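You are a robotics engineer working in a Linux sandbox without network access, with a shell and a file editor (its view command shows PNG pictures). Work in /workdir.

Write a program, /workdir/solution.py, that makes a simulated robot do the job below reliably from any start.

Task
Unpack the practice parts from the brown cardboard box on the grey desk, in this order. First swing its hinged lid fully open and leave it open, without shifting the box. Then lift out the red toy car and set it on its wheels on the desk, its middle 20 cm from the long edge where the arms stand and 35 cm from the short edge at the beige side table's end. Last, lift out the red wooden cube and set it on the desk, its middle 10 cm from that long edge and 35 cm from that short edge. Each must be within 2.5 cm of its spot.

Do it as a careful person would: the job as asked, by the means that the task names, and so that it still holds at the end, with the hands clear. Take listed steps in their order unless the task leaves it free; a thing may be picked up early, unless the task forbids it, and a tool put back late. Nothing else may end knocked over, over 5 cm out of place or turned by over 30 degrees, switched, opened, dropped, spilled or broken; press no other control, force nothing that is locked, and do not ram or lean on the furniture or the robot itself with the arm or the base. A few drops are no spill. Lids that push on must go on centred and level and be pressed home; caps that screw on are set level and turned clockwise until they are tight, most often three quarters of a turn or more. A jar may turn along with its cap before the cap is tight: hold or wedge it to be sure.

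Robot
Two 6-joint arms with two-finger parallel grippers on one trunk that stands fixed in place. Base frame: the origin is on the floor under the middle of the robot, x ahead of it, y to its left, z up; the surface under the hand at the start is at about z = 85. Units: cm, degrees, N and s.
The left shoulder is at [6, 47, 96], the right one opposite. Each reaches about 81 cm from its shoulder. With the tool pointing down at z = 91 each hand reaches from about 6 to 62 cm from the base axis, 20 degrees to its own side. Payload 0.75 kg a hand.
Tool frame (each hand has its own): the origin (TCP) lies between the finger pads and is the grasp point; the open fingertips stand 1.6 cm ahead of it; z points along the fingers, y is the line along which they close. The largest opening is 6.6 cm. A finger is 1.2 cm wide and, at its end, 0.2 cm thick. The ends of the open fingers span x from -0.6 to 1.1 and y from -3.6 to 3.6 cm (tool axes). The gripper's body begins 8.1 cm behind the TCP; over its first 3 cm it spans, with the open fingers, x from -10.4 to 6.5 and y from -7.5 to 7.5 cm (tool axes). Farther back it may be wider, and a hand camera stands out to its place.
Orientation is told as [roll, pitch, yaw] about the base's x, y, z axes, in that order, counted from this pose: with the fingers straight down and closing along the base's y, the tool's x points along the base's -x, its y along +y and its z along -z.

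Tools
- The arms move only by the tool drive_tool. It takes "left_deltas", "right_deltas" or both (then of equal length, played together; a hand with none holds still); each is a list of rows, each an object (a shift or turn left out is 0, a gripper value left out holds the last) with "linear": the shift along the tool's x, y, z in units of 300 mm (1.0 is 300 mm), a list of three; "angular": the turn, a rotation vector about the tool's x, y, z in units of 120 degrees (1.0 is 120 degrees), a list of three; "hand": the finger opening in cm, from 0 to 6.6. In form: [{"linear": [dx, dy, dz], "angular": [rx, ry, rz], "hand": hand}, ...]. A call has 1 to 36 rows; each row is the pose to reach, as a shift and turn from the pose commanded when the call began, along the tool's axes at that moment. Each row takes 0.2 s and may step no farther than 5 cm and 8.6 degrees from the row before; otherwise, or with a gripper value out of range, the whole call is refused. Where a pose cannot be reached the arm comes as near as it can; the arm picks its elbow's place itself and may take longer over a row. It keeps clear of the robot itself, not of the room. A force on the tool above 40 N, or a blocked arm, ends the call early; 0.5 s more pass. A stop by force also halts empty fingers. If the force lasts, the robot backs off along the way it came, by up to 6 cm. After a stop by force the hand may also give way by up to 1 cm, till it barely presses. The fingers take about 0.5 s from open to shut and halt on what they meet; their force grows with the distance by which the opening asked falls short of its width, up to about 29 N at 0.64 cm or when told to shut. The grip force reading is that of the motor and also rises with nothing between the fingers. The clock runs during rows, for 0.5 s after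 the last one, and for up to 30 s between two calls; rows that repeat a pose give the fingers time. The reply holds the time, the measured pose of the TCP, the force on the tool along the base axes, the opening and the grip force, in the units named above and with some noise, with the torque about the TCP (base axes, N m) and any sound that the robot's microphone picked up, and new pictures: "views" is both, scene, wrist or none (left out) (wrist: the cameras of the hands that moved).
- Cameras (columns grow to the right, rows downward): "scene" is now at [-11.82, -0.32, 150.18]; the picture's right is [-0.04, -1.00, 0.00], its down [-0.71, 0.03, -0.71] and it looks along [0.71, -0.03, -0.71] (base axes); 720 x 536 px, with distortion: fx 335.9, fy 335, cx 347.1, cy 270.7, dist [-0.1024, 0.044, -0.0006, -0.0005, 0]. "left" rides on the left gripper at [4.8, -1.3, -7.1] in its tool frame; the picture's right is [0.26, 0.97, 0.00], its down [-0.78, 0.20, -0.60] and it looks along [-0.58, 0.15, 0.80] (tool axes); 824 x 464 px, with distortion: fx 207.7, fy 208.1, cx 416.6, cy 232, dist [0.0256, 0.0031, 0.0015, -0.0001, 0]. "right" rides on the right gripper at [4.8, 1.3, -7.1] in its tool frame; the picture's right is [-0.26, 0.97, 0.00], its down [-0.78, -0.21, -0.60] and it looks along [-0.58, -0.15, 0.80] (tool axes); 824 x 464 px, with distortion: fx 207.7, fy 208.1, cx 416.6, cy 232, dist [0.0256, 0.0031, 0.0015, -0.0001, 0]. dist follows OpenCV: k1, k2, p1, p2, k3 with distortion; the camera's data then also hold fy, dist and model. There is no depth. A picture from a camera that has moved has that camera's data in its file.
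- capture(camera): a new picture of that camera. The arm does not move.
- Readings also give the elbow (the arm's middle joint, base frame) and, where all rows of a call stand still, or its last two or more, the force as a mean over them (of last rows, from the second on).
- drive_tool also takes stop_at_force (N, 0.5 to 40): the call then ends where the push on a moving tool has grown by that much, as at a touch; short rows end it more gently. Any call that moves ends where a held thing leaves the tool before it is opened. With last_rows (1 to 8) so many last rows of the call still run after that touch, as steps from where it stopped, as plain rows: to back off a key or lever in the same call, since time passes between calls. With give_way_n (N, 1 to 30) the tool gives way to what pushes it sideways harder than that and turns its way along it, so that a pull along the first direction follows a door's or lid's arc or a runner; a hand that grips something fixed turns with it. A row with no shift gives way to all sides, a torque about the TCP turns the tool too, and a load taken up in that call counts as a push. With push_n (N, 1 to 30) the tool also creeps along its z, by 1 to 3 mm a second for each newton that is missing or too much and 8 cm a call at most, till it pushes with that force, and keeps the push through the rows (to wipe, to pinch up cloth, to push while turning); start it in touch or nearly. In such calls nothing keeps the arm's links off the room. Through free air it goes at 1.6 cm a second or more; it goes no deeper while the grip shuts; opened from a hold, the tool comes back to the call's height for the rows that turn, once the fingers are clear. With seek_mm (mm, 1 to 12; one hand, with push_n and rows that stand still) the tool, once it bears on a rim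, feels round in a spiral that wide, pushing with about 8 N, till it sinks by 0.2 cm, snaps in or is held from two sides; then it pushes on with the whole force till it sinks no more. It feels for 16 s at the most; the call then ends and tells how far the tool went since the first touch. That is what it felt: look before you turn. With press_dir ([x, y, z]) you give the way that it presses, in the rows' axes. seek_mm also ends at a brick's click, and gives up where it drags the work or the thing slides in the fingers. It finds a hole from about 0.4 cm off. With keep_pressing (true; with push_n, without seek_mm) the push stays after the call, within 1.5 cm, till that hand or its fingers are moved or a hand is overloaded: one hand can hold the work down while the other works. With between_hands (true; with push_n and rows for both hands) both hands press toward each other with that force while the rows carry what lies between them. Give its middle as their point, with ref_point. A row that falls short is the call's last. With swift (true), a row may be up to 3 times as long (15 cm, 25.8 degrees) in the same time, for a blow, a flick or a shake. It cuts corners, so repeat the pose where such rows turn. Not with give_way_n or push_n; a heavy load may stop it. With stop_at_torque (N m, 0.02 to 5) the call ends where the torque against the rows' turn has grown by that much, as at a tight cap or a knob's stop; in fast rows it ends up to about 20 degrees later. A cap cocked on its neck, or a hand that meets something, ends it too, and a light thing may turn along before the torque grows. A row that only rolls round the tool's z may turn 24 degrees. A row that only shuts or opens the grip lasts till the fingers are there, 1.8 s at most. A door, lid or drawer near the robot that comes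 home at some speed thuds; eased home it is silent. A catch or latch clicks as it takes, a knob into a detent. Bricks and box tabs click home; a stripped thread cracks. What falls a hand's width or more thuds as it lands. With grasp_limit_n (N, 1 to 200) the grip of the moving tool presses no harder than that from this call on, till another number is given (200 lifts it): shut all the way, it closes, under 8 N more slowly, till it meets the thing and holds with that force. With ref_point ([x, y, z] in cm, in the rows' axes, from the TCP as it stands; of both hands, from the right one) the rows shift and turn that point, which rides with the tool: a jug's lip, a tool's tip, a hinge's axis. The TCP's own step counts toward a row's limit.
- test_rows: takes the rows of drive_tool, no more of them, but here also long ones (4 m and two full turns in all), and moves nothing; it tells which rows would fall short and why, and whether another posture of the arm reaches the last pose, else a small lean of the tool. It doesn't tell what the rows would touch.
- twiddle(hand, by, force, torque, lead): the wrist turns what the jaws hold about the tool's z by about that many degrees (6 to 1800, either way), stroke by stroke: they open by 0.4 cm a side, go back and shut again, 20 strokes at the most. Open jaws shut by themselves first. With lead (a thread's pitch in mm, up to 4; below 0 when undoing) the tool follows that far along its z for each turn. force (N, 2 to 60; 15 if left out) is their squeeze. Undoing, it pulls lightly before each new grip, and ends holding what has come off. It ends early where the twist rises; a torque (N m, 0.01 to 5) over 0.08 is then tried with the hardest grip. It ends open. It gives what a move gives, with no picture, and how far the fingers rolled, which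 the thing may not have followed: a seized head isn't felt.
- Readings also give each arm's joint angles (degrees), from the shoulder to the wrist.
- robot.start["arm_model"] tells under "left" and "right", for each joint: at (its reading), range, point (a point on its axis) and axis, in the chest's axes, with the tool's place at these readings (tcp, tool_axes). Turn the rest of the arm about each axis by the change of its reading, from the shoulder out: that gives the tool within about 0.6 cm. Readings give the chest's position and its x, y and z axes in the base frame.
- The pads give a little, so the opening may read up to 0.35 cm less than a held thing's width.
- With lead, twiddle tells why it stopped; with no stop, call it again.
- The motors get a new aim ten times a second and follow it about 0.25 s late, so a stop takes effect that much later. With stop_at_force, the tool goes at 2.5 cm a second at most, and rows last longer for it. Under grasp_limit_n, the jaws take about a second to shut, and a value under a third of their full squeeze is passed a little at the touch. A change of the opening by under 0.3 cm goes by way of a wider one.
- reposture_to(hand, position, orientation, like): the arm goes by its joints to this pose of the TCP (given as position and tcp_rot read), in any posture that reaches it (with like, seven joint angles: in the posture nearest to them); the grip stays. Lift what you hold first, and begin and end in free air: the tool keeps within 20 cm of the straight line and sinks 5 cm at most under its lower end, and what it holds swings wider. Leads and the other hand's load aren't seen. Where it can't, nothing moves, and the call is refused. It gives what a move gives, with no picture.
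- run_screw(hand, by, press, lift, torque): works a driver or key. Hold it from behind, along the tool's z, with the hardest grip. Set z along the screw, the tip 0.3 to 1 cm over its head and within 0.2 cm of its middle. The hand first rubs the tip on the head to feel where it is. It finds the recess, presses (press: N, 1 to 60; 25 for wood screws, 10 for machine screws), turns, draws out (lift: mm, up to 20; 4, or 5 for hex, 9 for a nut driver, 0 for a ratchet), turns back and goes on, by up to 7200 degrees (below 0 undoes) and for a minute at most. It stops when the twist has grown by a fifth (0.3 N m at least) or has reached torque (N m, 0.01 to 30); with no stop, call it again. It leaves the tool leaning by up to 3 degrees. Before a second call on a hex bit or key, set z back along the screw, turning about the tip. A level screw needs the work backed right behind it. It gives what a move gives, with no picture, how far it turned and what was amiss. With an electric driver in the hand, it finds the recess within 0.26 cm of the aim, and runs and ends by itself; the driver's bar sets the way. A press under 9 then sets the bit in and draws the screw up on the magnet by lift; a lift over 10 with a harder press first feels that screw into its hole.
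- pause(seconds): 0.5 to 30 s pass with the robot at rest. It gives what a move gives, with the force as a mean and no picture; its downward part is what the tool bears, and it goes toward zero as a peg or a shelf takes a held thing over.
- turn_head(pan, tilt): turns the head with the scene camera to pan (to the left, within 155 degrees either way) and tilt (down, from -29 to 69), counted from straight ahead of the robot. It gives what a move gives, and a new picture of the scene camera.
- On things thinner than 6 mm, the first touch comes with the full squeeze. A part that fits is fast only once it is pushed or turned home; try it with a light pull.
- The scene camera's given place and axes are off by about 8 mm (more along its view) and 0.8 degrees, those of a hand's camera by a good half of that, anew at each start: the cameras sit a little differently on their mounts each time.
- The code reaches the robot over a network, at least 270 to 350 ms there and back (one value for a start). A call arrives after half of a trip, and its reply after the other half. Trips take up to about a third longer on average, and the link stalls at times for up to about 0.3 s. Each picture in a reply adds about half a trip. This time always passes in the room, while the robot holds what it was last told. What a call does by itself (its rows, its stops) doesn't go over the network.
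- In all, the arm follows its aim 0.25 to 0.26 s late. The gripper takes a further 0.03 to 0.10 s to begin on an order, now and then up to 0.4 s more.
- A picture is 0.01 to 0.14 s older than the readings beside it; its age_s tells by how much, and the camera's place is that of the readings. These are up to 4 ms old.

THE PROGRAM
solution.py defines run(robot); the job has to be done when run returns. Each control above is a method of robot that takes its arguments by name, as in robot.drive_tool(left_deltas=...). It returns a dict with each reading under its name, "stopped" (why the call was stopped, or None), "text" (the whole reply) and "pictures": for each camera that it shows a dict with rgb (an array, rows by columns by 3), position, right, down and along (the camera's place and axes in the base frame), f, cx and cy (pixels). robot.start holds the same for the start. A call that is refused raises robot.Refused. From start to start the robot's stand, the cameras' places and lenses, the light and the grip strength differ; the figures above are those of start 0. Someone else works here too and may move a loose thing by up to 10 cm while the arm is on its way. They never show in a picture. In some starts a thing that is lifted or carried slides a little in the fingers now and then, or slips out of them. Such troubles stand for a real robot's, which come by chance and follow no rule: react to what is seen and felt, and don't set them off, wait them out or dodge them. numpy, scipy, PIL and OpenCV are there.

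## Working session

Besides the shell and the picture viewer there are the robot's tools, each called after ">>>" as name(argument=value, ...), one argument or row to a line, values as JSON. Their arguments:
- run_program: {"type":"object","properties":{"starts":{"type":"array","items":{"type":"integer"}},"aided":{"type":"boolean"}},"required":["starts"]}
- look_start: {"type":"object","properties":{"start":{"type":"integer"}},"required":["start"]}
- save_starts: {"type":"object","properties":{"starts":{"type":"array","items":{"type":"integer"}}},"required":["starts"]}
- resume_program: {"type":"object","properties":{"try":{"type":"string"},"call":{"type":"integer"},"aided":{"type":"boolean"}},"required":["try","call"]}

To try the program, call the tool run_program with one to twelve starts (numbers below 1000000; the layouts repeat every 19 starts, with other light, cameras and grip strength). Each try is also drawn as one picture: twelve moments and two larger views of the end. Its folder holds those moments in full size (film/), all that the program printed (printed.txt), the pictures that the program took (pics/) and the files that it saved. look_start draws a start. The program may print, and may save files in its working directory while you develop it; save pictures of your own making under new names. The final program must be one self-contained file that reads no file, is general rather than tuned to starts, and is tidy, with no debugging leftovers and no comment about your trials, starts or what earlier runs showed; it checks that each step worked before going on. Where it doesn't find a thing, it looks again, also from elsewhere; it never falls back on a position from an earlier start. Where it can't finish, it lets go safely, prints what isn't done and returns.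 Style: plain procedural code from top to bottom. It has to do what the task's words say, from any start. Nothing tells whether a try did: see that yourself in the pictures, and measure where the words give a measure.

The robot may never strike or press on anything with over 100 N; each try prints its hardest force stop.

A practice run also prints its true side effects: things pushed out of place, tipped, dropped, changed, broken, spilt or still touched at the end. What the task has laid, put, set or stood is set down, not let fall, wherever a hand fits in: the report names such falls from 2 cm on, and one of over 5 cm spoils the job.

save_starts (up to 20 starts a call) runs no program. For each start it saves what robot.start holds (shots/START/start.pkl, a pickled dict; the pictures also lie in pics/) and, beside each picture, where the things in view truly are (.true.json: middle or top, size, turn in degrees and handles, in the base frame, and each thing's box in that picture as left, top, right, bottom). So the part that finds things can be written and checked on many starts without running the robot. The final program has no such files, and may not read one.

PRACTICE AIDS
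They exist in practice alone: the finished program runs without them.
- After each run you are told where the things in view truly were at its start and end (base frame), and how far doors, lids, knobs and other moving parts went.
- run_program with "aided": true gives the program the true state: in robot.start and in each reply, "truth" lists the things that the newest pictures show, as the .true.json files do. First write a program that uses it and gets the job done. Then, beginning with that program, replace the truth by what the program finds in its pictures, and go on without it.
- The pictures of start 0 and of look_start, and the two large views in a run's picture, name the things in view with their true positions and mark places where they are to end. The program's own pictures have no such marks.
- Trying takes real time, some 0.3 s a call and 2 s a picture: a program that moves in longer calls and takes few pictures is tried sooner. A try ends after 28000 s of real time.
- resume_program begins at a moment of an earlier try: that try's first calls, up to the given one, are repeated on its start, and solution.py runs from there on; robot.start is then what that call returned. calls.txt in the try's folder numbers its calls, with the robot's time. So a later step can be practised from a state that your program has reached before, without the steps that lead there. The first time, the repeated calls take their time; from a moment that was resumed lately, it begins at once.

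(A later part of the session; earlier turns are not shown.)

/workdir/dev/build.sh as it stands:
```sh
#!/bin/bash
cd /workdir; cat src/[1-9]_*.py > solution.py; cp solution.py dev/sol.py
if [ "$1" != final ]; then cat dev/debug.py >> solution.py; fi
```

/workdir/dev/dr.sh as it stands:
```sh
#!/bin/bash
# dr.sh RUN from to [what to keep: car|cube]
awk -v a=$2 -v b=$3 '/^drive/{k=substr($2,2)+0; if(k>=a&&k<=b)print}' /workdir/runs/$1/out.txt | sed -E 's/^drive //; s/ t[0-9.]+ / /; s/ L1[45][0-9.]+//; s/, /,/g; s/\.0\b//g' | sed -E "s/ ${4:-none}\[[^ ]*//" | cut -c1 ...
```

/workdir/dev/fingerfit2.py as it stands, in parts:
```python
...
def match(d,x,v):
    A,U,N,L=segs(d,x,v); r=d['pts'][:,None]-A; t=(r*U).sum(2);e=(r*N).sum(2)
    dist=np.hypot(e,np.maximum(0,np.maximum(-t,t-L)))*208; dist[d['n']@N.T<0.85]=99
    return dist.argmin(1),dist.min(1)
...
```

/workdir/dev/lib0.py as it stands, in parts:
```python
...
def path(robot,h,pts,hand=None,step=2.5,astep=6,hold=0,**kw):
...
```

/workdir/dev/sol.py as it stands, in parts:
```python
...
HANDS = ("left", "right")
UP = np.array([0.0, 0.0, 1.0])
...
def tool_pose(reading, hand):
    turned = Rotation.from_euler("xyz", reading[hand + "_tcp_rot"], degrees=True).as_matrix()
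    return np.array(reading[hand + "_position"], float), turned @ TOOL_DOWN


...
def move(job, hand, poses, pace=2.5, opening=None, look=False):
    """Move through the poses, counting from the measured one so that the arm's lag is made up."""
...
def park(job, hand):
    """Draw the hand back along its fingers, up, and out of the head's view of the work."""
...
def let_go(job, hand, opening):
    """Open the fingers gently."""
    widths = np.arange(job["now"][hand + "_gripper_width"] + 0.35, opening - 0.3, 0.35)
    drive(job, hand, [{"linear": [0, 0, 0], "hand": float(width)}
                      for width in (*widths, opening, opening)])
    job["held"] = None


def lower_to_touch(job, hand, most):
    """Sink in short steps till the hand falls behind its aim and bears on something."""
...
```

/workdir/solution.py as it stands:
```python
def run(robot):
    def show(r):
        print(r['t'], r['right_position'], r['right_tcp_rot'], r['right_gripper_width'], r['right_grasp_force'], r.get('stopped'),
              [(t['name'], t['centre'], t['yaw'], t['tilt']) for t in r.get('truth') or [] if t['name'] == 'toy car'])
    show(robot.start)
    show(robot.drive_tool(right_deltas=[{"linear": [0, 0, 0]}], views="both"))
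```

>>> resume_program(
  try="031_start8808",
  call=49,
  aided=true,
)

```text
start 8808: the program ran to its end; ended at 160 s after 1 calls; force stops 0; side effects: car red is still touched; picture: runs/036_start8808/film.png
truly, at the start (base frame, cm): mailer box lid middle [34.4, 15.0, 89.3], turned to -0.0 degrees (shut 0.0, open 150.0); grey desk front strip top [33.5, 25.0, 85.0], turned -90.0 degrees; cardboard mailer box middle [35.5, 15.0, 87.2], turned -90.0 degrees; pendant reset key middle [60.2, 6.6, 89.7], slid to -0.0 (shut 0.0, open 0.2)
truly, at the end (base frame, cm): mailer box lid middle [46.4, 15.0, 93.1], turned to 150.0 degrees (shut 0.0, open 150.0); toy car middle [35.3, -4.3, 93.6], turned -85.0 degrees; grey desk front strip top [33.5, 25.0, 85.0], turned -90.0 degrees; wooden cube middle [36.0, 22.0, 87.4], turned -90.0 degrees; toy car wheel middle [35.0, -1.7, 92.8], turned to -786.4 degrees (shut 0.0, open 360.0); toy car wheel middle [35.5, -7.0, 92.8], turned to -602.4 degrees (shut 0.0, open 360.0); cardboard mailer box middle [36.0, 15.0, 87.2], turned -90.0 degrees; pendant reset key middle [60.2, 6.6, 89.7], slid to -0.0 (shut 0.0, open 0.2); teach pendant middle [64.9, 8.7, 88.1], turned -89.0 degrees; note pad middle [73.5, -18.1, 85.3], turned -90.0 degrees; emergency stop button middle [77.4, 1.8, 92.3], slid to 0.0 (shut 0.0, open 0.4); board eraser middle [56.0, 66.5, 86.5], turned -6.0 degrees
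truly, parts that move: mailer box lid turns from 0 (shut) to 150 (open) degrees: -0 at the start, -0 to 150 on the way, 150 at the end; pendant reset key slides from 0 (shut) to 2 (open) mm: -0 at the start, -0 to -0 on the way, -0 at the end; toy car wheel turns from 0 (shut) to 360 (open) degrees: 82.3 at the start, 82.3 to 82.3 on the way, 82.3 at the end; toy car wheel turns from 0 (shut) to 360 (open) degrees: 280.1 at the start, 280.1 to 280.1 on the way, 280.1 at the end; emergency stop button slides from 0 (shut) to 4 (open) mm: 0 at the start, 0 to 0 on the way, 0 at the end; toy car wheel turns from 0 (shut) to 360 (open) degrees: 145.2 at the start, 145.2 to 145.2 on the way, 145.2 at the end; toy car wheel turns from 0 (shut) to 360 (open) degrees: 343 at the start, 343 to 343 on the way, 343 at the end; toy car wheel turns from 0 (shut) to 360 (open) degrees: -397.6 at the start, -397.6 to -397.6 on the way, -397.6 at the end
158.8 [35.69, -5.05, 93.76] [3.0, -2.5, 91.5] 2.81 33.0 None [('toy car', [35.3, -4.4, 93.5], -85.0, 0)]
159.8 [35.69, -5.04, 93.89] [2.9, -2.6, 91.5] 2.81 32.9 None [('toy car', [35.3, -4.3, 93.6], -85.0, 0)]
```

>>> resume_program(
  try="031_start8808",
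  call=51,
  aided=true,
)

```text
start 8808: the program ran to its end; ended at 164 s after 1 calls; force stops 0; side effects: toy car was let fall 4 cm into its place; picture: runs/037_start8808/film.png
truly, at the start (base frame, cm): mailer box lid middle [34.4, 15.0, 89.3], turned to -0.0 degrees (shut 0.0, open 150.0); grey desk front strip top [33.5, 25.0, 85.0], turned -90.0 degrees; cardboard mailer box middle [35.5, 15.0, 87.2], turned -90.0 degrees; pendant reset key middle [60.2, 6.6, 89.7], slid to -0.0 (shut 0.0, open 0.2)
truly, at the end (base frame, cm): mailer box lid middle [46.4, 15.0, 93.1], turned to 150.0 degrees (shut 0.0, open 150.0); toy car middle [35.7, -12.8, 86.6], turned -83.0 degrees; grey desk front strip top [33.5, 25.0, 85.0], turned -90.0 degrees; wooden cube middle [36.0, 22.0, 87.4], turned -90.0 degrees; toy car wheel middle [35.4, -10.2, 85.7], turned to -287.5 degrees (shut 0.0, open 360.0); toy car wheel middle [36.1, -15.4, 85.7], turned to 8.8 degrees (shut 0.0, open 360.0); pendant reset key middle [60.2, 6.6, 89.7], slid to -0.0 (shut 0.0, open 0.2); cardboard mailer box middle [36.0, 15.0, 87.2], turned -90.0 degrees; teach pendant middle [64.9, 8.7, 88.1], turned -89.0 degrees; note pad middle [73.5, -18.1, 85.3], turned -90.0 degrees; emergency stop button middle [77.4, 1.8, 92.3], slid to 0.0 (shut 0.0, open 0.4); board eraser middle [56.0, 66.5, 86.5], turned -6.0 degrees
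truly, parts that move: mailer box lid turns from 0 (shut) to 150 (open) degrees: -0 at the start, -0 to 150 on the way, 150 at the end; pendant reset key slides from 0 (shut) to 2 (open) mm: -0 at the start, -0 to -0 on the way, -0 at the end; toy car wheel turns from 0 (shut) to 360 (open) degrees: -287.5 at the start, -287.5 to -287.5 on the way, -287.5 at the end; toy car wheel turns from 0 (shut) to 360 (open) degrees: 8.8 at the start, 8.8 to 8.8 on the way, 8.8 at the end; emergency stop button slides from 0 (shut) to 4 (open) mm: 0 at the start, 0 to 0 on the way, 0 at the end
162.2 [41.26, -11.35, 88.33] [3.7, -1.7, 92.4] 0.0 23.3 None [('toy car', [35.7, -12.8, 86.6], -83.0, 0)]
163.2 [41.25, -11.36, 88.28] [3.7, -1.7, 92.4] 0.0 23.2 None [('toy car', [35.7, -12.8, 86.6], -83.0, 0)]
```

```bash
cd /workdir && cat > dev/scenF.py <<'P'

def run(robot):
    chest, axes = np.array(robot.start["chest position"]), np.array(robot.start["chest axes"])
    job = {"robot": robot, "now": robot.start, "busy": "right", "held": 2.81,
           "shoulder": {hand: chest + robot.start["arm_model"][hand]["point"][1] @ axes for hand in HANDS}}
    def show(tag):
        r = robot.drive_tool(right_deltas=[{"linear": [0, 0, 0]}], views="wrist"); job['now'] = r
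        print(tag, r['t'], r['right_position'], r['right_gripper_width'], [(t['centre'], t['tilt']) for t in r.get('truth') or [] if t['name'] == 'toy car'])
    tcp, tool = tool_pose(job["now"], "right")
    goal = np.array([41.3, -10.7, 87.1])
    for up, pace in ((7, 2.0), (3, 1.0), (1.7, 0.5)):
        move(job, "right", [(goal + up * UP, tool)], pace); show(up)
    print(lower_to_touch(job, "right", 5.0)); show('touch')
    let_go(job, "right", 4.5); show('free')
    park(job, "right")
P
bash dev/build.sh final; cat dev/scenF.py >> solution.py
```

```text
(no output)
```

>>> resume_program(
  try="031_start8808",
  call=49,
  aided=true,
)

```text
start 8808: the program ran to its end; ended at 187 s after 19 calls; force stops 0; side effects: toy car was let fall 5 cm into its place; picture: runs/038_start8808/film.png
truly, at the start (base frame, cm): mailer box lid middle [34.4, 15.0, 89.3], turned to -0.0 degrees (shut 0.0, open 150.0); grey desk front strip top [33.5, 25.0, 85.0], turned -90.0 degrees; cardboard mailer box middle [35.5, 15.0, 87.2], turned -90.0 degrees; pendant reset key middle [60.2, 6.6, 89.7], slid to -0.0 (shut 0.0, open 0.2)
truly, at the end (base frame, cm): mailer box lid middle [46.4, 15.0, 93.1], turned to 150.0 degrees (shut 0.0, open 150.0); toy car middle [41.1, -9.9, 86.6], turned -85.0 degrees; grey desk front strip top [33.5, 25.0, 85.0], turned -90.0 degrees; wooden cube middle [36.0, 22.0, 87.4], turned -90.0 degrees; cardboard mailer box middle [36.0, 15.0, 87.2], turned -90.0 degrees; board eraser middle [56.0, 66.5, 86.5], turned -6.0 degrees
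truly, parts that move: mailer box lid turns from 0 (shut) to 150 (open) degrees: -0 at the start, -0 to 150 on the way, 150 at the end; pendant reset key slides from 0 (shut) to 2 (open) mm: -0 at the start, -0 to -0 on the way, -0 at the end; toy car wheel turns from 0 (shut) to 360 (open) degrees: -786.4 at the start, -786.4 to -786.4 on the way, -786.4 at the end; toy car wheel turns from 0 (shut) to 360 (open) degrees: -602.4 at the start, -602.4 to -602.4 on the way, -602.4 at the end; emergency stop button slides from 0 (shut) to 4 (open) mm: 0 at the start, 0 to 0 on the way, 0 at the end; toy car wheel turns from 0 (shut) to 360 (open) degrees: -786.4 at the start, -786.4 to -786.4 on the way, -786.4 at the end; toy car wheel turns from 0 (shut) to 360 (open) degrees: -602.4 at the start, -602.4 to -602.4 on the way, -602.4 at the end; pendant teach switch turns from 0 (shut) to 70 (open) degrees: 0 at the start, 0 to 0 on the way, 0 at the end
7 161.4 [41.42, -10.25, 94.6] 2.81 [([41.1, -9.7, 94.3], 1)]
3 164.5 [41.27, -10.67, 91.83] 2.81 [([41.0, -10.1, 91.5], 2)]
1.7 168.0 [41.3, -10.68, 89.17] 2.81 [([41.0, -10.1, 88.8], 0)]
True
touch 178.8 [41.35, -10.47, 86.87] 2.81 [([41.1, -9.9, 86.6], 0)]
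free 182.0 [41.34, -10.67, 86.67] 4.51 [([41.1, -9.9, 86.6], 0)]
```

```bash
cd /workdir && cat > dev/scenF2.py <<'P'

_old = run
def run(robot):
    if robot.start['right_gripper_width'] > 5:
        r = robot.drive_tool(right_deltas=[{"linear": [0, 0, 0]}], views="both")
        print(r['t'], [(t['centre'], t['tilt']) for t in r.get('truth') or [] if t['name'] == 'toy car'])
        return
    _old(robot)
P
bash dev/build.sh final; sed 's/41.3, -10.7, 87.1/30.0, -24.0, 87.1/' dev/scenF.py >> solution.py; cat dev/scenF2.py >> solution.py
```

```text
(no output)
```

>>> resume_program(
  try="031_start8808",
  call=49,
  aided=true,
)

```text
start 8808: the program ran to its end; ended at 187 s after 18 calls; force stops 0; side effects: none; picture: runs/039_start8808/film.png
truly, at the start (base frame, cm): mailer box lid middle [34.4, 15.0, 89.3], turned to -0.0 degrees (shut 0.0, open 150.0); grey desk front strip top [33.5, 25.0, 85.0], turned -90.0 degrees; cardboard mailer box middle [35.5, 15.0, 87.2], turned -90.0 degrees; pendant reset key middle [60.2, 6.6, 89.7], slid to -0.0 (shut 0.0, open 0.2)
truly, at the end (base frame, cm): mailer box lid middle [46.4, 15.0, 93.1], turned to 150.0 degrees (shut 0.0, open 150.0); toy car middle [29.9, -23.3, 86.6], turned -85.0 degrees; grey desk front strip top [33.5, 25.0, 85.0], turned -90.0 degrees; wooden cube middle [36.0, 22.0, 87.4], turned -90.0 degrees; toy car wheel middle [30.2, -26.0, 85.7], turned to -618.7 degrees (shut 0.0, open 360.0); toy car wheel middle [29.7, -20.7, 85.7], turned to -810.5 degrees (shut 0.0, open 360.0); cardboard mailer box middle [36.0, 15.0, 87.2], turned -90.0 degrees; board eraser middle [56.0, 66.5, 86.5], turned -6.0 degrees
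truly, parts that move: mailer box lid turns from 0 (shut) to 150 (open) degrees: -0 at the start, -0 to 150 on the way, 150 at the end; pendant reset key slides from 0 (shut) to 2 (open) mm: -0 at the start, -0 to -0 on the way, -0 at the end; toy car wheel turns from 0 (shut) to 360 (open) degrees: -786.4 at the start, -786.4 to -786.4 on the way, -786.4 at the end; toy car wheel turns from 0 (shut) to 360 (open) degrees: -602.4 at the start, -602.4 to -602.4 on the way, -602.4 at the end; emergency stop button slides from 0 (shut) to 4 (open) mm: 0 at the start, 0 to 0 on the way, 0 at the end; toy car wheel turns from 0 (shut) to 360 (open) degrees: -786.4 at the start, -786.4 to -786.4 on the way, -786.4 at the end; toy car wheel turns from 0 (shut) to 360 (open) degrees: -602.4 at the start, -602.4 to -602.4 on the way, -602.4 at the end; toy car wheel turns from 0 (shut) to 360 (open) degrees: -786.4 at the start, -786.4 to -786.4 on the way, -786.4 at the end
7 162.7 [29.97, -23.57, 94.93] 2.81 [([29.8, -23.1, 94.6], 2)]
3 165.7 [30.12, -23.9, 91.01] 2.81 [([29.9, -23.4, 90.7], 2)]
1.7 168.8 [30.16, -24.07, 88.91] 2.81 [([30.0, -23.6, 88.5], 1)]
True
touch 178.4 [30.15, -23.81, 86.88] 2.81 [([29.9, -23.3, 86.6], 0)]
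free 181.7 [30.13, -23.98, 86.69] 4.49 [([29.9, -23.3, 86.6], 0)]
```

>>> resume_program(
  try="031_start8808",
  call=41,
  aided=true,
)

```text
start 8808: the program ran to its end; ended at 137 s after 1 calls; force stops 0; side effects: none; picture: runs/040_start8808/film.png
truly, at the start (base frame, cm): mailer box lid middle [34.4, 15.0, 89.3], turned to -0.0 degrees (shut 0.0, open 150.0); grey desk front strip top [33.5, 25.0, 85.0], turned -90.0 degrees; cardboard mailer box middle [35.5, 15.0, 87.2], turned -90.0 degrees; pendant reset key middle [60.2, 6.6, 89.7], slid to -0.0 (shut 0.0, open 0.2)
truly, at the end (base frame, cm): mailer box lid middle [46.5, 15.2, 93.1], turned to 150.0 degrees (shut 0.0, open 150.0); toy car middle [32.9, -3.9, 86.6], turned -90.0 degrees; grey desk front strip top [33.5, 25.0, 85.0], turned -90.0 degrees; wooden cube middle [36.0, 22.1, 87.4], turned -90.0 degrees; toy car wheel middle [32.9, -6.6, 85.7], turned to -88.3 degrees (shut 0.0, open 360.0); toy car wheel middle [32.9, -1.3, 85.7], turned to -317.2 degrees (shut 0.0, open 360.0); cardboard mailer box middle [36.0, 15.2, 87.2], turned -90.0 degrees; pendant reset key middle [60.2, 6.6, 89.7], slid to -0.0 (shut 0.0, open 0.2); teach pendant middle [64.9, 8.7, 88.1], turned -89.0 degrees; note pad middle [73.5, -18.1, 85.3], turned -90.0 degrees; emergency stop button middle [77.4, 1.8, 92.3], slid to 0.0 (shut 0.0, open 0.4); board eraser middle [56.0, 66.5, 86.5], turned -6.0 degrees
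truly, parts that move: mailer box lid turns from 0 (shut) to 150 (open) degrees: -0 at the start, -0 to 150 on the way, 150 at the end; pendant reset key slides from 0 (shut) to 2 (open) mm: -0 at the start, -0 to -0 on the way, -0 at the end; toy car wheel turns from 0 (shut) to 360 (open) degrees: 329.7 at the start, 329.7 to 329.7 on the way, 329.7 at the end; toy car wheel turns from 0 (shut) to 360 (open) degrees: 104.8 at the start, 104.8 to 104.8 on the way, 104.8 at the end; emergency stop button slides from 0 (shut) to 4 (open) mm: 0 at the start, 0 to 0 on the way, 0 at the end; toy car wheel turns from 0 (shut) to 360 (open) degrees: 337.6 at the start, 337.6 to 337.6 on the way, 337.6 at the end; toy car wheel turns from 0 (shut) to 360 (open) degrees: 112.6 at the start, 112.6 to 112.6 on the way, 112.6 at the end; toy car wheel turns from 0 (shut) to 360 (open) degrees: -48.8 at the start, -48.8 to -48.8 on the way, -48.8 at the end
136.7 [([32.9, -3.9, 86.6], 0)]
```

```bash
cd /workdir && cat src/6_plan.py; cat dev/t_plan3.py | head -60; cat dev/ev.py
```

```text
# ---------------------------------------------------------------- planning a pick and a place

@functools.cache
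def hand_points(opening):
    """Points on the fingers and points on the hand's body, in tool axes."""
    fingers = [middle + SIGNS * half for middle, _, half in finger_blocks(opening)]
    return np.vstack(fingers), frame_points(HAND_BODY, 1.2)


def way_out(tool):
    """The way in to a thing and out again: half as steep as the fingers lean, a cm up a unit."""
    way = UP - tool[:, 2]
    return way / way[2]


def straddle(name, pose, tool, shift, gaps, depth):
    """The TCP and the opening that have the fingers on either side of a thing, with these gaps."""
    middle, axes = pose
    corners = np.vstack([at + SIGNS * np.array(half) for at, half in RED[name]]) @ axes.T @ tool
    low, high = corners[:, 1].min() - gaps[0], corners[:, 1].max() + gaps[1]
    along = unit(np.cross(tool[:, 1], UP))
    down = np.cross(tool[:, 1], along)
    tcp = middle + shift * along + tool @ ([0, (low + high) / 2, 0] - PAD)
    tips = tcp + (FINGERTIPS + SIGNS[:, 1:2] * [0, (high - low) / 2, 0]) @ tool.T
    return tcp + down * (middle[2] - depth - tips[:, 2].min()) / down[2], round(high - low, 2)


def is_like(tool, other):
    """Whether two poses of the hand point, and close, along much the same lines."""
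    return tool[:, 2] @ other[:, 2] > 0.98 and abs(tool[:, 1] @ other[:, 1]) > 0.98


def grasps_of(job, name, pose, hands, obstacles, tight, doubt):
    """The open or the tight grasps that are within reach and have room, the best first.

    The obstacles are the blocks for the fingers and those for the hand's body. A car on its roof
    is gripped less deep, so that it touches the desk before the fingers do when it is turned.
    A grasp like one that has just missed counts less.
    """
    axes, found = pose[1], []
    ways = [k for k in range(3) if abs(axes[2, k]) < 0.6 and 2 * HALF[name][k] < OPEN - 1.5]
    for k, side, lean, depth, roll, shift, gaps in itertools.product(
            ways, (-1, 1), range(-40, 41, 5), *GRASPS[name][tight]):
        along = unit(np.cross(side * axes[:, k], UP))
        closing = turn(along * roll) @ (side * axes[:, k])
        pointing = turn(closing * lean) @ np.cross(closing, along)
        tool = np.column_stack([np.cross(closing, pointing), closing, pointing])
        tcp, opening = straddle(name, pose, tool, shift, gaps, depth - 0.6 * (tilt_of(axes) > 150))
        strains = {hand: max(strain(job, hand, tcp + up * UP, tool) for up in (0, LIFT))
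                   for hand in hands}
        if opening > OPEN or min(strains.values()) == np.inf:
            continue
        way = tcp + np.outer((0, 2, 4), way_out(tool))
        rooms = [doubt + distance_to(np.vstack(way[:, None] + points @ tool.T), blocks)
                 for points, blocks in zip(hand_points(opening), obstacles)]
        room = min(rooms)
        if np.any(np.less(rooms, LEAST_ROOM[tight])):
            continue
        cost = 2.5 * max(0, 1.2 - min(room, *gaps)) + 0.7 * max(0, 1.5 - room)
        cost += 6 * max(0, 0.4 - room) + max(0, 0.93 - depth) * (1 + 2 * (depth < 0))
        cost += 0.6 * (lean / 40) ** 2 + (roll / 19) ** 2 + abs(shift) / 3
        cost += 5 * tight + 2 * sum(is_like(tool, tried) for tried in job["tried grasps"])
        for hand in hands:
            swing = np.linalg.norm(turn_vector(tool_pose(job["now"], hand)[1].T @ tool))
            found.append({"cost": cost + strains[hand] + (0.001 if doubt else 0.008) * swing,
                          "hand": hand, "opening": opening, "width": opening - sum(gaps),
                          "grasp": (tcp, tool)})
    return sorted(found, key=lambda grasp: grasp["cost"])


def places_for(job, name, pose, grasp, spot, limit):
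    """The ways, under this cost, to set a gripped thing upright on its spot or else toward that.

    Each is a cost, the hand's pose and the thing's pose. Short of the spot, the thing is left
    where the other hand can take it on; with a tilt, it tips over when it is let go.
    """
    hand, (tcp, tool), tilt = grasp["hand"], grasp["grasp"], tilt_of(pose[1])
    toward_arm = unit((job["shoulder"][hand] - spot) * [1, 1, 0])
    about = unit(np.cross(pose[1][:, 2], UP)) if tilt < 150 else pose[1][:, 0]
    body, found = tcp - pose[0] + hand_points(OPEN)[1] @ tool.T, []
    for (rest, tilt_cost), short in itertools.product(SET_TILTS, (0, 4, 8, 12)):
        righting = turn(about * max(0.0, tilt - rest))
        height = rest_height(name, righting @ pose[1])
        least = grasp["cost"] + tilt_cost + (4 + short / 4 if short else 0)
        useless = tilt < 10 and (rest or short and short + 4 > np.linalg.norm((pose[0] - spot)[:2]))
        if useless or least >= limit or height + min(body @ righting[2]) < 0.6:
            continue
        for yaw in range(-180, 180, 15):
            middle, turned = spot + short * toward_arm + height * UP, turn(UP * yaw) @ righting
            at, axes = middle + turned @ (tcp - pose[0]), turned @ tool
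            cost = least + max(strain(job, hand, at + up * way_out(axes), axes) for up in (0, LIFT))
            cost += abs(yaw) / 300 + 0.8 * abs((turned @ pose[1])[0, 0]) * (name == "car")
            found.append((cost, (at, axes), (middle, turned @ pose[1])))
    return sorted(found, key=lambda place: place[0])


def best_place(job, name, pose, grasp, spot, blocks, limit):
    """The best plan under this cost that goes on from the grasp and keeps clear of the blocks."""
    best, (tcp, tool) = None, grasp["grasp"]
    for cost, place, (middle, axes) in places_for(job, name, pose, grasp, spot, limit):
        if cost >= limit:
            break
        release = min(grasp["width"] + (3.0 if abs(place[1][2, 1]) < 0.1 else 1.2), OPEN)
        shape = np.vstack(hand_points(release))
        room = distance_to(np.vstack([place[0] + shape @ place[1].T,
                                      middle + (SIGNS * HALF[name]) @ axes.T]), blocks)
        cost += max(0, 2.5 - room)
        if room < 0.8 or cost >= limit:
            continue
        path = path_between(job, grasp["hand"], (tcp + LIFT * UP, tool),
                            (place[0] + LIFT * way_out(place[1]), place[1]), 5)
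        if distance_to(np.vstack([at + shape @ turned.T for at, turned in path]), blocks) > 0.8:
            best, limit = dict(grasp, cost=cost, place=place, release=release), cost
    return best


def plan_move(job, name, things, box, spot, hands, doubt):
    """The best grasp of a thing together with the hand's pose for setting it down.

    The doubt, in cm, is the benefit given to a pose that is only roughly known.
    """
    others = [(*pose, HALF[other]) for other, pose in things.items() if other != name]
    others += box_blocks(box)[5:]
    pose, blocks, best = things[name], others + [solid_box(box)], {"cost": 100.0}
    obstacles = others + thick_walls(box) if is_in_box(box, pose[0]) else blocks, blocks
    for tight in (False, True):
        for grasp in grasps_of(job, name, pose, hands, obstacles, tight, doubt):
            if grasp["cost"] < best["cost"]:
                best = best_place(job, name, pose, grasp, spot, blocks, best["cost"]) or best
        if best["cost"] < 9:
            break
    if "place" not in best:
        raise Setback(f"no way was found to take hold of the {name}")
    return best


from t_plan import *
if __name__=='__main__':
  C=[]
  for c in ((40.5,15),(35.5,15)):
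    b0=np.r_[c,85,0,150.]; box=b0+[.7,0,0,0,0]
    for x,y,yaw,rot in ((0,-6,-90,(0,0,0)),(0.2,-5.7,-88,(0,0,0)),(-0.35,-5.7,-92,(0,0,0)),(0.7,-6,-90,(0,0,0)),(-1.2,-6,-90,(0,0,0)),(3.05,-6,-90,(0,0,0)),(-3.05,-6,-90,(0,0,0)),(0,-6,-30,(0,0,0)),(0,-10,-90,(0,0,0)),(0,-1,-90,(0,0,0))):
        T={'car':pose('car',box,x,y,yaw,rot),'cube':pose('cube',box,0,7,0)}; C.append(((x,y,yaw,max(rot,key=abs)),'car',T,box,b0))
    for x,y,yaw in ((0,7,0),(-2.85,7,0),(2.85,9,0),(0,12.4,0),(-2,8,45),(-2.3,11.8,0)):
        T={'car':pose('car',box,5.1,-25,-90),'cube':pose('cube',box,x,y,yaw)}; C.append(((x,y,yaw),'cube',T,box,b0))
  print(*Pool(2).map(show,C),sep='\n')
"""events of a try: plans, drops, box shifts, things' truth"""
import re,sys,numpy as np
for run in sys.argv[1:]:
    print('==',run)
    last=None; k=0; tr=''
    for l in open(f'/workdir/runs/{run}/out.txt'):
        l=l.strip()
        if l.startswith('drive'):
            k=re.search(r'#(\d+)',l).group(1); b=re.search(r'B\[(.*?), (.*?)\]/(\S+)',l)
            t=' '.join(re.findall(r'(?:car|cube)\[.*?\]\S*',l)).replace(', ',',').replace('.0/','/')
            if t: tr=t
            if b:
                b=np.array([float(x) for x in b.groups()])
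                if last is not None and (np.linalg.norm(b[:2]-last[:2])>0.35 or abs(b[2]-last[2])>1):
                    print(f'  #{k} BOX',b, re.search(r'[lr] n\d+ \[.*?\]',l).group(0), re.search(r' w\S+',l).group(0)); last=b
                if last is None: last=b
        elif l.startswith('plan_move'):
            g=lambda key: re.search(rf"'{key}': ([^,]+),",l).group(1).replace('np.float64','')
            gr=re.search(r"'grasp': \((.*?)\), 'place'",l).group(1).replace('array','').replace(' ','')
            print(f'  #{k} plan',g('hand'),'c',g('cost'),'o',g('opening'),gr)
        elif l.startswith('find_things'):
            print(f'#{k} see',re.sub(r'\[[^\]]*\] inbox','',l[12:]).replace('  ',' '),'|',tr)
        elif l.startswith('DROPPED'): print('DROPPED')
```

```bash
cd /workdir && bash dev/dr.sh 032_start8808 28 72 none | head -48; grep plan_move runs/032_start8808/out.txt | cut -c1-420
```

```text
#28 r n3 [36.49,8.1,87.19] [4.6,-27.9,86.8] F[-7,-10.6,1.6] w2.81  car[36,8.8,87]/-89/0 cube[35.9,21.9,87.4]/-89/0 B[36,14.9]/-89
#29 r n8 [36.34,8.05,91.39] [6,-26,86.3] F[-2.4,-3.3,-10.1] w2.81  car[35.8,8.8,91.2]/-89/2 cube[35.9,21.9,87.4]/-89/0 B[36,14.9]/-89
#30 r n3 [36.47,8.07,94.43] [4.5,-28.1,86.7] F[15.4,23,0.6] w2.81  car[35.9,8.9,94.3]/-90/0 cube[35.9,21.9,87.4]/-89/0 B[36,14.9]/-89
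#31 r n11 [41.4,-12.37,94.28] [3.6,-29.3,87.5] F[15.9,12.3,-3.3] w2.81  car[41.3,-12,93.6]/-90/1 cube[35.9,21.9,87.4]/-89/0 B[36,14.9]/-89
#32 r n5 [41.41,-11.01,91.35] [2.8,-29.1,87.9] F[1,-0.1,3.8] w2.81  car[41.3,-10.7,90.6]/-90/2 cube[35.9,21.9,87.4]/-89/0 B[36,14.9]/-89
#33 r n7 [41.18,-10.64,88.39] [4,-28.4,87.2] F[3.9,2.7,4.9] w2.81  car[41,-10.3,87.6]/-90/1 cube[35.9,21.9,87.4]/-89/0 B[36,14.9]/-89
#34 r n1 [41.1,-10.63,87.99] [4.2,-28.3,87.3] F[3.7,0.6,5.6] w2.81  car[41,-10.4,87.2]/-90/1 cube[35.9,21.9,87.4]/-89/0 B[36,14.9]/-89
#35 r n1 [41.17,-10.61,87.69] [4.2,-28.4,87.3] F[3.9,1.9,4.8] w2.81  car[41,-10.3,86.9]/-90/1 cube[35.9,21.9,87.4]/-89/0 B[36,14.9]/-89
#36 r n1 [41.1,-10.62,87.42] [4.1,-28.5,87.2] F[4.7,3,6.5] w2.81  car[41,-10.4,86.6]/-90/1 cube[35.9,21.9,87.4]/-89/0 B[36,14.9]/-89
#37 r n1 [41.12,-10.51,87.38] [4,-28.9,87.2] F[6.9,5,9.8] w2.81  car[41,-10.2,86.6]/-90/1 cube[35.9,21.9,87.4]/-89/0 B[36,14.9]/-89
#38 r n1 [41.11,-10.37,87.38] [3.9,-29.3,87.1] F[1.9,1.4,11.4] w2.81  car[41,-10.1,86.6]/-90/1 cube[35.9,21.9,87.4]/-89/0 B[36,14.9]/-89
#39 r n1 [41.11,-10.46,87.35] [4,-29.1,86.9] F[-4,-2.5,5] w2.81  car[41,-10.2,86.6]/-90/1 cube[35.9,21.9,87.4]/-89/0 B[36,14.9]/-89
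#40 r n9 [40.93,-10.67,87.01] [4.4,-28,86.9] F[-6,-3.6,2.1] w5.82  car[41,-10.2,86.6]/-90/0 cube[35.9,21.9,87.4]/-89/0 B[36,14.9]/-89
#41 r n19 [28.32,-37.76,107.67] [0.8,0.1,22.6] F[11,5,5.9] w5.82  car[41,-10.2,86.6]/-90/0 cube[35.9,21.9,87.4]/-89/0 B[36,14.9]/-89
#42 r n1 [28.29,-37.87,107.64] [0.5,0.3,22.4] F[11.3,4.3,5.2] w5.82  car[41,-10.2,86.6]/-90/0 cube[35.9,21.9,87.4]/-89/0 B[36,14.9]/-89
#43 l n11 [32.97,21.16,98.2] [0.6,-30,-1.6] F[-7.1,11.8,-3.1] w6.6  car[41,-10.2,86.6]/-90/0 cube[35.9,21.9,87.4]/-89/0 B[36,14.9]/-89
#44 l n3 [34.65,21.55,95.06] [-2.2,-25,4.6] F[-5.5,4.7,2.5] w6.6  car[41,-10.2,86.6]/-90/0 cube[35.9,21.9,87.4]/-89/0 B[36,14.9]/-89
#45 l n4 [35.31,21.4,92.89] [-2.5,-25.3,5.6] F[1,-2.1,6.7] w6.6  car[41,-10.2,86.6]/-90/0 cube[35.9,21.9,87.4]/-89/0 B[36,14.9]/-89
#46 l n5 [35.56,21.77,90.21] [-1.7,-25,5.5] F[1,-5.1,6.8] w6.6  car[41,-10.2,86.6]/-90/0 cube[35.9,21.9,87.4]/-89/0 B[36,14.9]/-89
#47 l n3 [35.97,21.84,88.83] [-1.7,-25,5.5] F[0.6,-3.2,7] w6.6  car[41,-10.2,86.6]/-90/0 cube[35.9,21.9,87.4]/-89/0 B[36,14.9]/-89
#48 l n2 [36.1,21.82,88.19] [-1.7,-25,5.5] F[1.3,-4.6,7] w6.6  car[41,-10.2,86.6]/-90/0 cube[35.9,21.9,87.4]/-89/0 B[36,14.9]/-89
#49 l n3 [36.1,21.86,88.09] [-1.6,-24.9,5.5] F[-3.4,4,3.2] w3.89  car[41,-10.2,86.6]/-90/0 cube[35.9,21.9,87.4]/-89/0 B[36,14.9]/-89
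#50 l n8 [35.77,22.26,93.43] [0.4,-23.5,4.9] F[-0.2,0.6,-10.8] w3.89  car[41,-10.2,86.6]/-90/0 cube[35.6,22.3,92.8]/-89/2 B[36,14.9]/-89
#51 l n2 [36.09,21.9,95.05] [-1.4,-24.8,5.4] F[-1.1,0.4,-10.2] w3.89  car[41,-10.2,86.6]/-90/0 cube[35.9,22,94.3]/-89/0 B[36,14.9]/-89
#52 l n16 [30.06,-8.77,96.5] [-0.8,-26.1,-54.8] F[-8,24.1,-6.6] w3.89  car[41,-10.2,86.6]/-90/0 cube[30,-8.6,95.7]/-149/4 B[36,14.9]/-89
#53 l n6 [30.32,-10.22,90.74] [-1.1,-24.1,-55.1] F[-9.3,24.2,-1.6] w3.89  car[41,-10.2,86.6]/-90/0 cube[30.3,-10,89.9]/-149/2 B[36,14.9]/-89
#54 l n3 [30.4,-10.58,90.11] [-1.8,-25.4,-54.6] F[1.5,-6.6,6.9] w3.89  car[41,-10.2,86.6]/-90/0 cube[30.3,-10.4,89.3]/-149/3 B[36,14.9]/-89
#55 l n1 [30.41,-10.62,89.78] [-1.8,-25.4,-54.5] F[2.7,-6.5,6.4] w3.89  car[41,-10.2,86.6]/-90/0 cube[30.4,-10.4,89]/-149/3 B[36,14.9]/-89
#56 l n1 [30.4,-10.58,89.46] [-1.8,-25.4,-54.5] F[1.7,-6,5.4] w3.89  car[41,-10.2,86.6]/-90/0 cube[30.3,-10.4,88.7]/-149/3 B[36,14.9]/-89
#57 l n1 [30.44,-10.62,89.15] [-1.9,-25.4,-54.5] F[2.8,-6.7,5.7] w3.89  car[41,-10.2,86.6]/-90/0 cube[30.4,-10.4,88.3]/-149/3 B[36,14.9]/-89
#58 l n1 [30.47,-10.66,88.67] [-1.9,-25.4,-54.5] F[1.7,-4.7,6] w3.89  car[41,-10.2,86.6]/-90/0 cube[30.4,-10.5,87.8]/-149/3 B[36,14.9]/-89
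#59 l n1 [30.44,-10.61,88.41] [-1.9,-25.4,-54.5] F[2.5,-6.6,6.1] w3.89  car[41,-10.2,86.6]/-90/0 cube[30.4,-10.4,87.6]/-149/3 B[36,14.9]/-89
#60 l n1 [30.45,-10.63,87.98] [-1.9,-25.4,-54.5] F[1.8,-6.4,6] w3.89  car[41,-10.2,86.6]/-90/0 cube[30.4,-10.4,87.2]/-149/3 B[36,14.9]/-89
#61 l n1 [30.53,-10.71,87.92] [-1.9,-25.7,-54.5] F[3.7,-10.4,9.6] w3.89  car[41,-10.2,86.6]/-90/0 cube[30.4,-10.5,87.1]/-149/3 B[36,14.9]/-89
#62 l n1 [30.54,-10.77,87.82] [-1.9,-26.1,-54.5] F[3.7,-11.9,11] w3.89  car[41,-10.2,86.6]/-90/0 cube[30.5,-10.6,87]/-149/1 B[36,14.9]/-89
#63 l n1 [30.56,-10.79,87.8] [-1.9,-26.2,-54.5] F[2.1,-7.9,11] w3.89  car[41,-10.2,86.6]/-90/0 cube[30.5,-10.6,87]/-149/1 B[36,14.9]/-89
#64 l n1 [30.6,-10.87,87.76] [-2,-26.5,-54.5] F[0.7,-3.6,13.8] w3.89  car[41,-10.2,86.6]/-90/0 cube[30.6,-10.7,87]/-149/0 B[36,14.9]/-89
#65 l n2 [30.61,-10.88,87.76] [-2,-26.6,-54.5] F[1.7,-3.1,3.8] w3.89  car[41,-10.2,86.6]/-90/0 cube[30.6,-10.7,87]/-149/0 B[36,14.9]/-89
#66 l n8 [30.48,-10.55,87.28] [-2,-25.8,-54.5] F[2.3,-6,3.8] w6.58  car[41,-10.2,86.6]/-90/0 cube[30.6,-10.7,87]/-149/0 B[36,14.9]/-89
#67 l n24 [28.25,39.63,107.99] [-0.5,0.4,-17.9] F[12,-4,6.5] w6.58  car[41,-10.2,86.6]/-90/0 cube[30.6,-10.7,87]/-149/0 B[36,14.9]/-89
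#68 r n1 [27.98,-38.01,107.71] [0.4,0.3,22.3] F[2,0.1,0.1] w5.82  car[41,-10.2,86.6]/-90/0 cube[30.6,-10.7,87]/-149/0 B[36,14.9]/-89
plan_move {'cost': np.float64(2.26), 'hand': 'right', 'opening': np.float64(4.54), 'width': np.float64(2.84), 'grasp': (array([35.4,  7.2, 87.7]), array([ 0.02,  0.5 , -0.87]), array([-1.  ,  0.03,  0.  ])), 'place': (array([ 40. , -11.6,  87.3]), array([ 0.02,  0.5 , -0.87]), array([-1.  ,  0.03,  0.  ])), 'release': np.float64(5.84)}
plan_move {'cost': np.float64(3.97), 'hand': 'right', 'opening': np.float64(4.04), 'width': np.float64(2.84), 'grasp': (array([36.8,  8. , 87.2]), array([ 0.  ,  0.5 , -0.87]), array([-1.,  0.,  0.])), 'place': (array([ 41.3, -10.8,  86.8]), array([ 0.  ,  0.5 , -0.87]), array([-1.,  0., -0.])), 'release': np.float64(5.84)}
plan_move {'cost': np.float64(0.55), 'hand': 'left', 'opening': np.float64(6.4), 'width': np.float64(3.9), 'grasp': (array([35.5, 20.6, 88.1]), array([ 0.5 , -0.01, -0.87]), array([0.03, 1.  , 0.  ])), 'place': (array([ 29.9, -11.4,  87.7]), array([ 0.34, -0.36, -0.87]), array([0.73, 0.69, 0.  ])), 'release': np.float64(6.6)}
plan_move {'cost': np.float64(0.58), 'hand': 'left', 'opening': np.float64(6.4), 'width': np.float64(3.9), 'grasp': (array([36.1, 21.8, 88.3]), array([ 0.42,  0.01, -0.91]), array([-0.03,  1.  ,  0.  ])), 'place': (array([ 30.5, -10.2,  87.9]), array([ 0.22, -0.36, -0.91]), array([ 0.85,  0.53, -0.  ])), 'release': np.float64(6.6)}
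```

```bash
cd /workdir && cat > dev/carry.py <<'P'
"""true heights of the carried thing at the ends of the legs"""
import re,sys,pickle,numpy as np,glob,os
rows=[]
for d in sys.argv[1:]:
    try: L=[l.strip() for l in open(f'{d}/out.txt') if l.startswith('drive')]
    except Exception: continue
    i=0; seq=None
    for l in L:
        m=re.match(r'drive #(\d+) t(\S+) (\w) n(\d+) (\[.*?\]) (\[.*?\]) F(\[.*?\]) w(\S+)',l)
        p=np.array(eval(m.group(5))); w=float(m.group(8)); n=int(m.group(4))
        name='car' if 2.4<w<3.0 else 'cube' if 3.6<w<3.97 else None
        t=re.search(rf'{name}(\[.*?\])/(\S+)/(\S+)',l) if name else None
        if name is None:
            if seq and len(seq)>4: rows.append((os.path.basename(d),nm,seq))
            seq=None; continue
        if seq is None: seq=[]; nm=name
        seq.append((n,p,np.array(eval(t.group(1))) if t else None,float(t.group(3)) if t else None))
for d,nm,s in rows:
    if s[0][1][2]>90: continue
    z=[f'{x[1][2]-s[0][1][2]:5.1f}' for x in s[1:6]]
    tz=[f'{x[2][2]-s[0][2][2]:5.1f}/{x[3]:.0f}' if x[2] is not None and s[0][2] is not None else '-' for x in s[1:6]]
    print(d[1:3],d[9:],nm,*z,'|',*(tz if tz[0]!='-' else []))
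P
python3 dev/carry.py runs/02[2-9]* runs/01[5-9]* > /tmp/c.txt; wc -l /tmp/c.txt; python3 - <<'P'
import numpy as np
for nm in ('car','cube'):
    A=np.array([[float(x) for x in l.split('|')[0].split()[3:7]] for l in open('/tmp/c.txt') if l.split()[2]==nm and len(l.split('|')[0].split())>=7 and int(l.split()[0])>=23])
    A=A[A[:,1]>5.5]
    print(nm,len(A)); print(np.percentile(A,[0,5,25,50,75,95,100],axis=0).round(1))
P
grep '/' /tmp/c.txt | awk '{for(i=10;i<=13;i++){split($i,a,"/"); d=a[1]-$(i-6); if(a[2]>4||d<-0.5){print; break}}}' | head -30; grep -c '/' /tmp/c.txt
```

```text
133 /tmp/c.txt
car 19
[[3.  6.6 6.2 2.3]
 [3.4 6.8 6.9 3.2]
 [3.8 6.9 7.2 4. ]
 [4.  7.  7.3 4.4]
 [4.2 7.1 7.4 4.5]
 [4.7 7.3 7.9 4.7]
 [4.8 7.4 9.1 4.8]]
cube 24
[[4.7 5.8 7.5 2.3]
 [4.9 6.8 7.9 2.4]
 [5.  7.  8.2 2.5]
 [5.1 7.  8.5 2.6]
 [5.3 7.  8.7 2.8]
 [5.4 7.1 8.8 3. ]
 [5.4 7.1 8.8 3.9]]
22 0 car   4.2   6.2   5.7   2.6  -0.4 |   4.2/33   6.2/32   5.1/2   2.1/3  -1.0/4
22 1 cube   5.1   7.1   8.1   2.2   1.8 |   5.1/2   7.1/1   7.6/2   1.7/4   1.2/2
22 11 car   5.0   5.0   4.7   4.4   4.0 |   5.0/2   4.5/67   4.1/67   3.8/67   3.4/67
22 16 car   4.7   7.0   7.4   1.4   0.5 |   4.6/30   7.0/29   7.9/4   1.7/5   0.9/4
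22 16 cube   5.2   7.0   7.8   2.5   1.9 |   5.2/2   7.0/0   9.1/8   3.7/6   3.2/7
22 2 car   4.5   8.5   4.9   4.6   4.3 |   4.5/3   9.2/13   4.6/19   4.2/19   4.1/19
22 2 car   1.2   3.0   3.8   3.9   2.2 |   1.2/3   3.0/1   3.9/4   4.0/5   2.3/4
22 3 car   5.1   5.3   5.0   4.5   4.2 |   5.1/2   6.1/74   5.8/74   5.4/74   5.1/74
22 3 car   5.4   8.9   5.2   4.8   4.4 |   5.4/178   8.8/141   5.4/130   5.0/130   4.7/130
22 3 car   1.0   3.3   6.1   2.4   1.5 |   1.0/176   3.3/178   6.4/123   2.7/125   1.9/125
22 3 car   1.8   2.3   4.5   4.5   1.8 |   1.9/177   2.3/178   4.9/124   4.9/124   2.3/125
22 3 car   1.6   2.3   4.9   4.0   1.6 |   1.4/177   2.1/178   5.1/125   4.3/125   1.9/126
22 4 car   5.0   5.2   4.7   4.5   4.2 |   4.6/3   4.7/69   4.3/69   4.1/69   3.7/69
22 4 car   6.0   5.2   4.9   4.5   4.2 |   5.7/5   4.6/50   4.3/50   3.9/50   3.6/50
22 6 car   5.2   5.5   5.1   4.6   4.2 |   5.2/2   6.5/74   6.2/74   5.6/74   5.2/74
22 9 car   4.6   7.1   7.7   1.3   0.2 |   4.6/30   7.1/30   7.8/0   1.4/1   0.4/1
23 0 cube   5.0   7.0   8.2   2.5   1.9 |   5.0/3   6.9/1   8.4/10   2.7/9   2.0/9
23 10 car   3.8   7.1   7.1   3.9   1.7 |   3.7/27   7.1/27   7.1/28   4.0/28   1.8/29
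23 4 car   3.0   6.9   7.4   4.4   1.2 |   2.8/24   6.7/21   7.2/21   4.1/19   1.0/21
23 5 car   5.0   5.3   4.9   4.5   4.2 |   4.9/3   6.0/70   5.6/70   5.3/70   4.9/71
23 5 cube   5.3   6.9   8.5   2.9   1.8 |   4.0/8   5.5/9   7.2/11   1.6/10   0.6/10
23 9 car   4.7   5.4   5.0   4.6   4.2 |   4.7/3   3.9/66   3.4/66   3.1/66   2.6/66
23 9 car   4.8   7.0   9.1   2.3   1.3 |   4.6/178   6.9/179   9.2/126   2.1/129   1.1/129
27 42 cube   4.9   7.0   8.8   2.6   1.4 |   4.9/2   7.1/1   8.4/6   2.1/4   0.9/4
27 43 cube   5.1   7.1   8.7   2.7   2.0 |   5.1/88   7.0/90   8.5/94   2.6/92   1.9/93
27 48 cube   5.1   6.8   8.6   2.3   1.8 |   5.1/3   6.9/0   8.5/5   2.2/4   1.7/4
27 50 cube   5.0   7.0   8.8   2.9   1.8 |   5.0/2   7.0/1   8.9/5   2.4/4   0.8/4
29 0 cube   5.3   6.9   8.1   2.5   1.5 |   5.3/91   7.0/90   7.4/92   1.8/93   0.8/93
29 3 cube   4.9   7.0   8.7   2.6   2.1 |   3.4/1   5.5/2   7.4/5   1.3/3   0.8/4
29 4 car   4.3   6.9   6.2   3.3   0.2 |   4.4/32   7.0/31   5.8/3   2.9/2  -0.3/1
110
```

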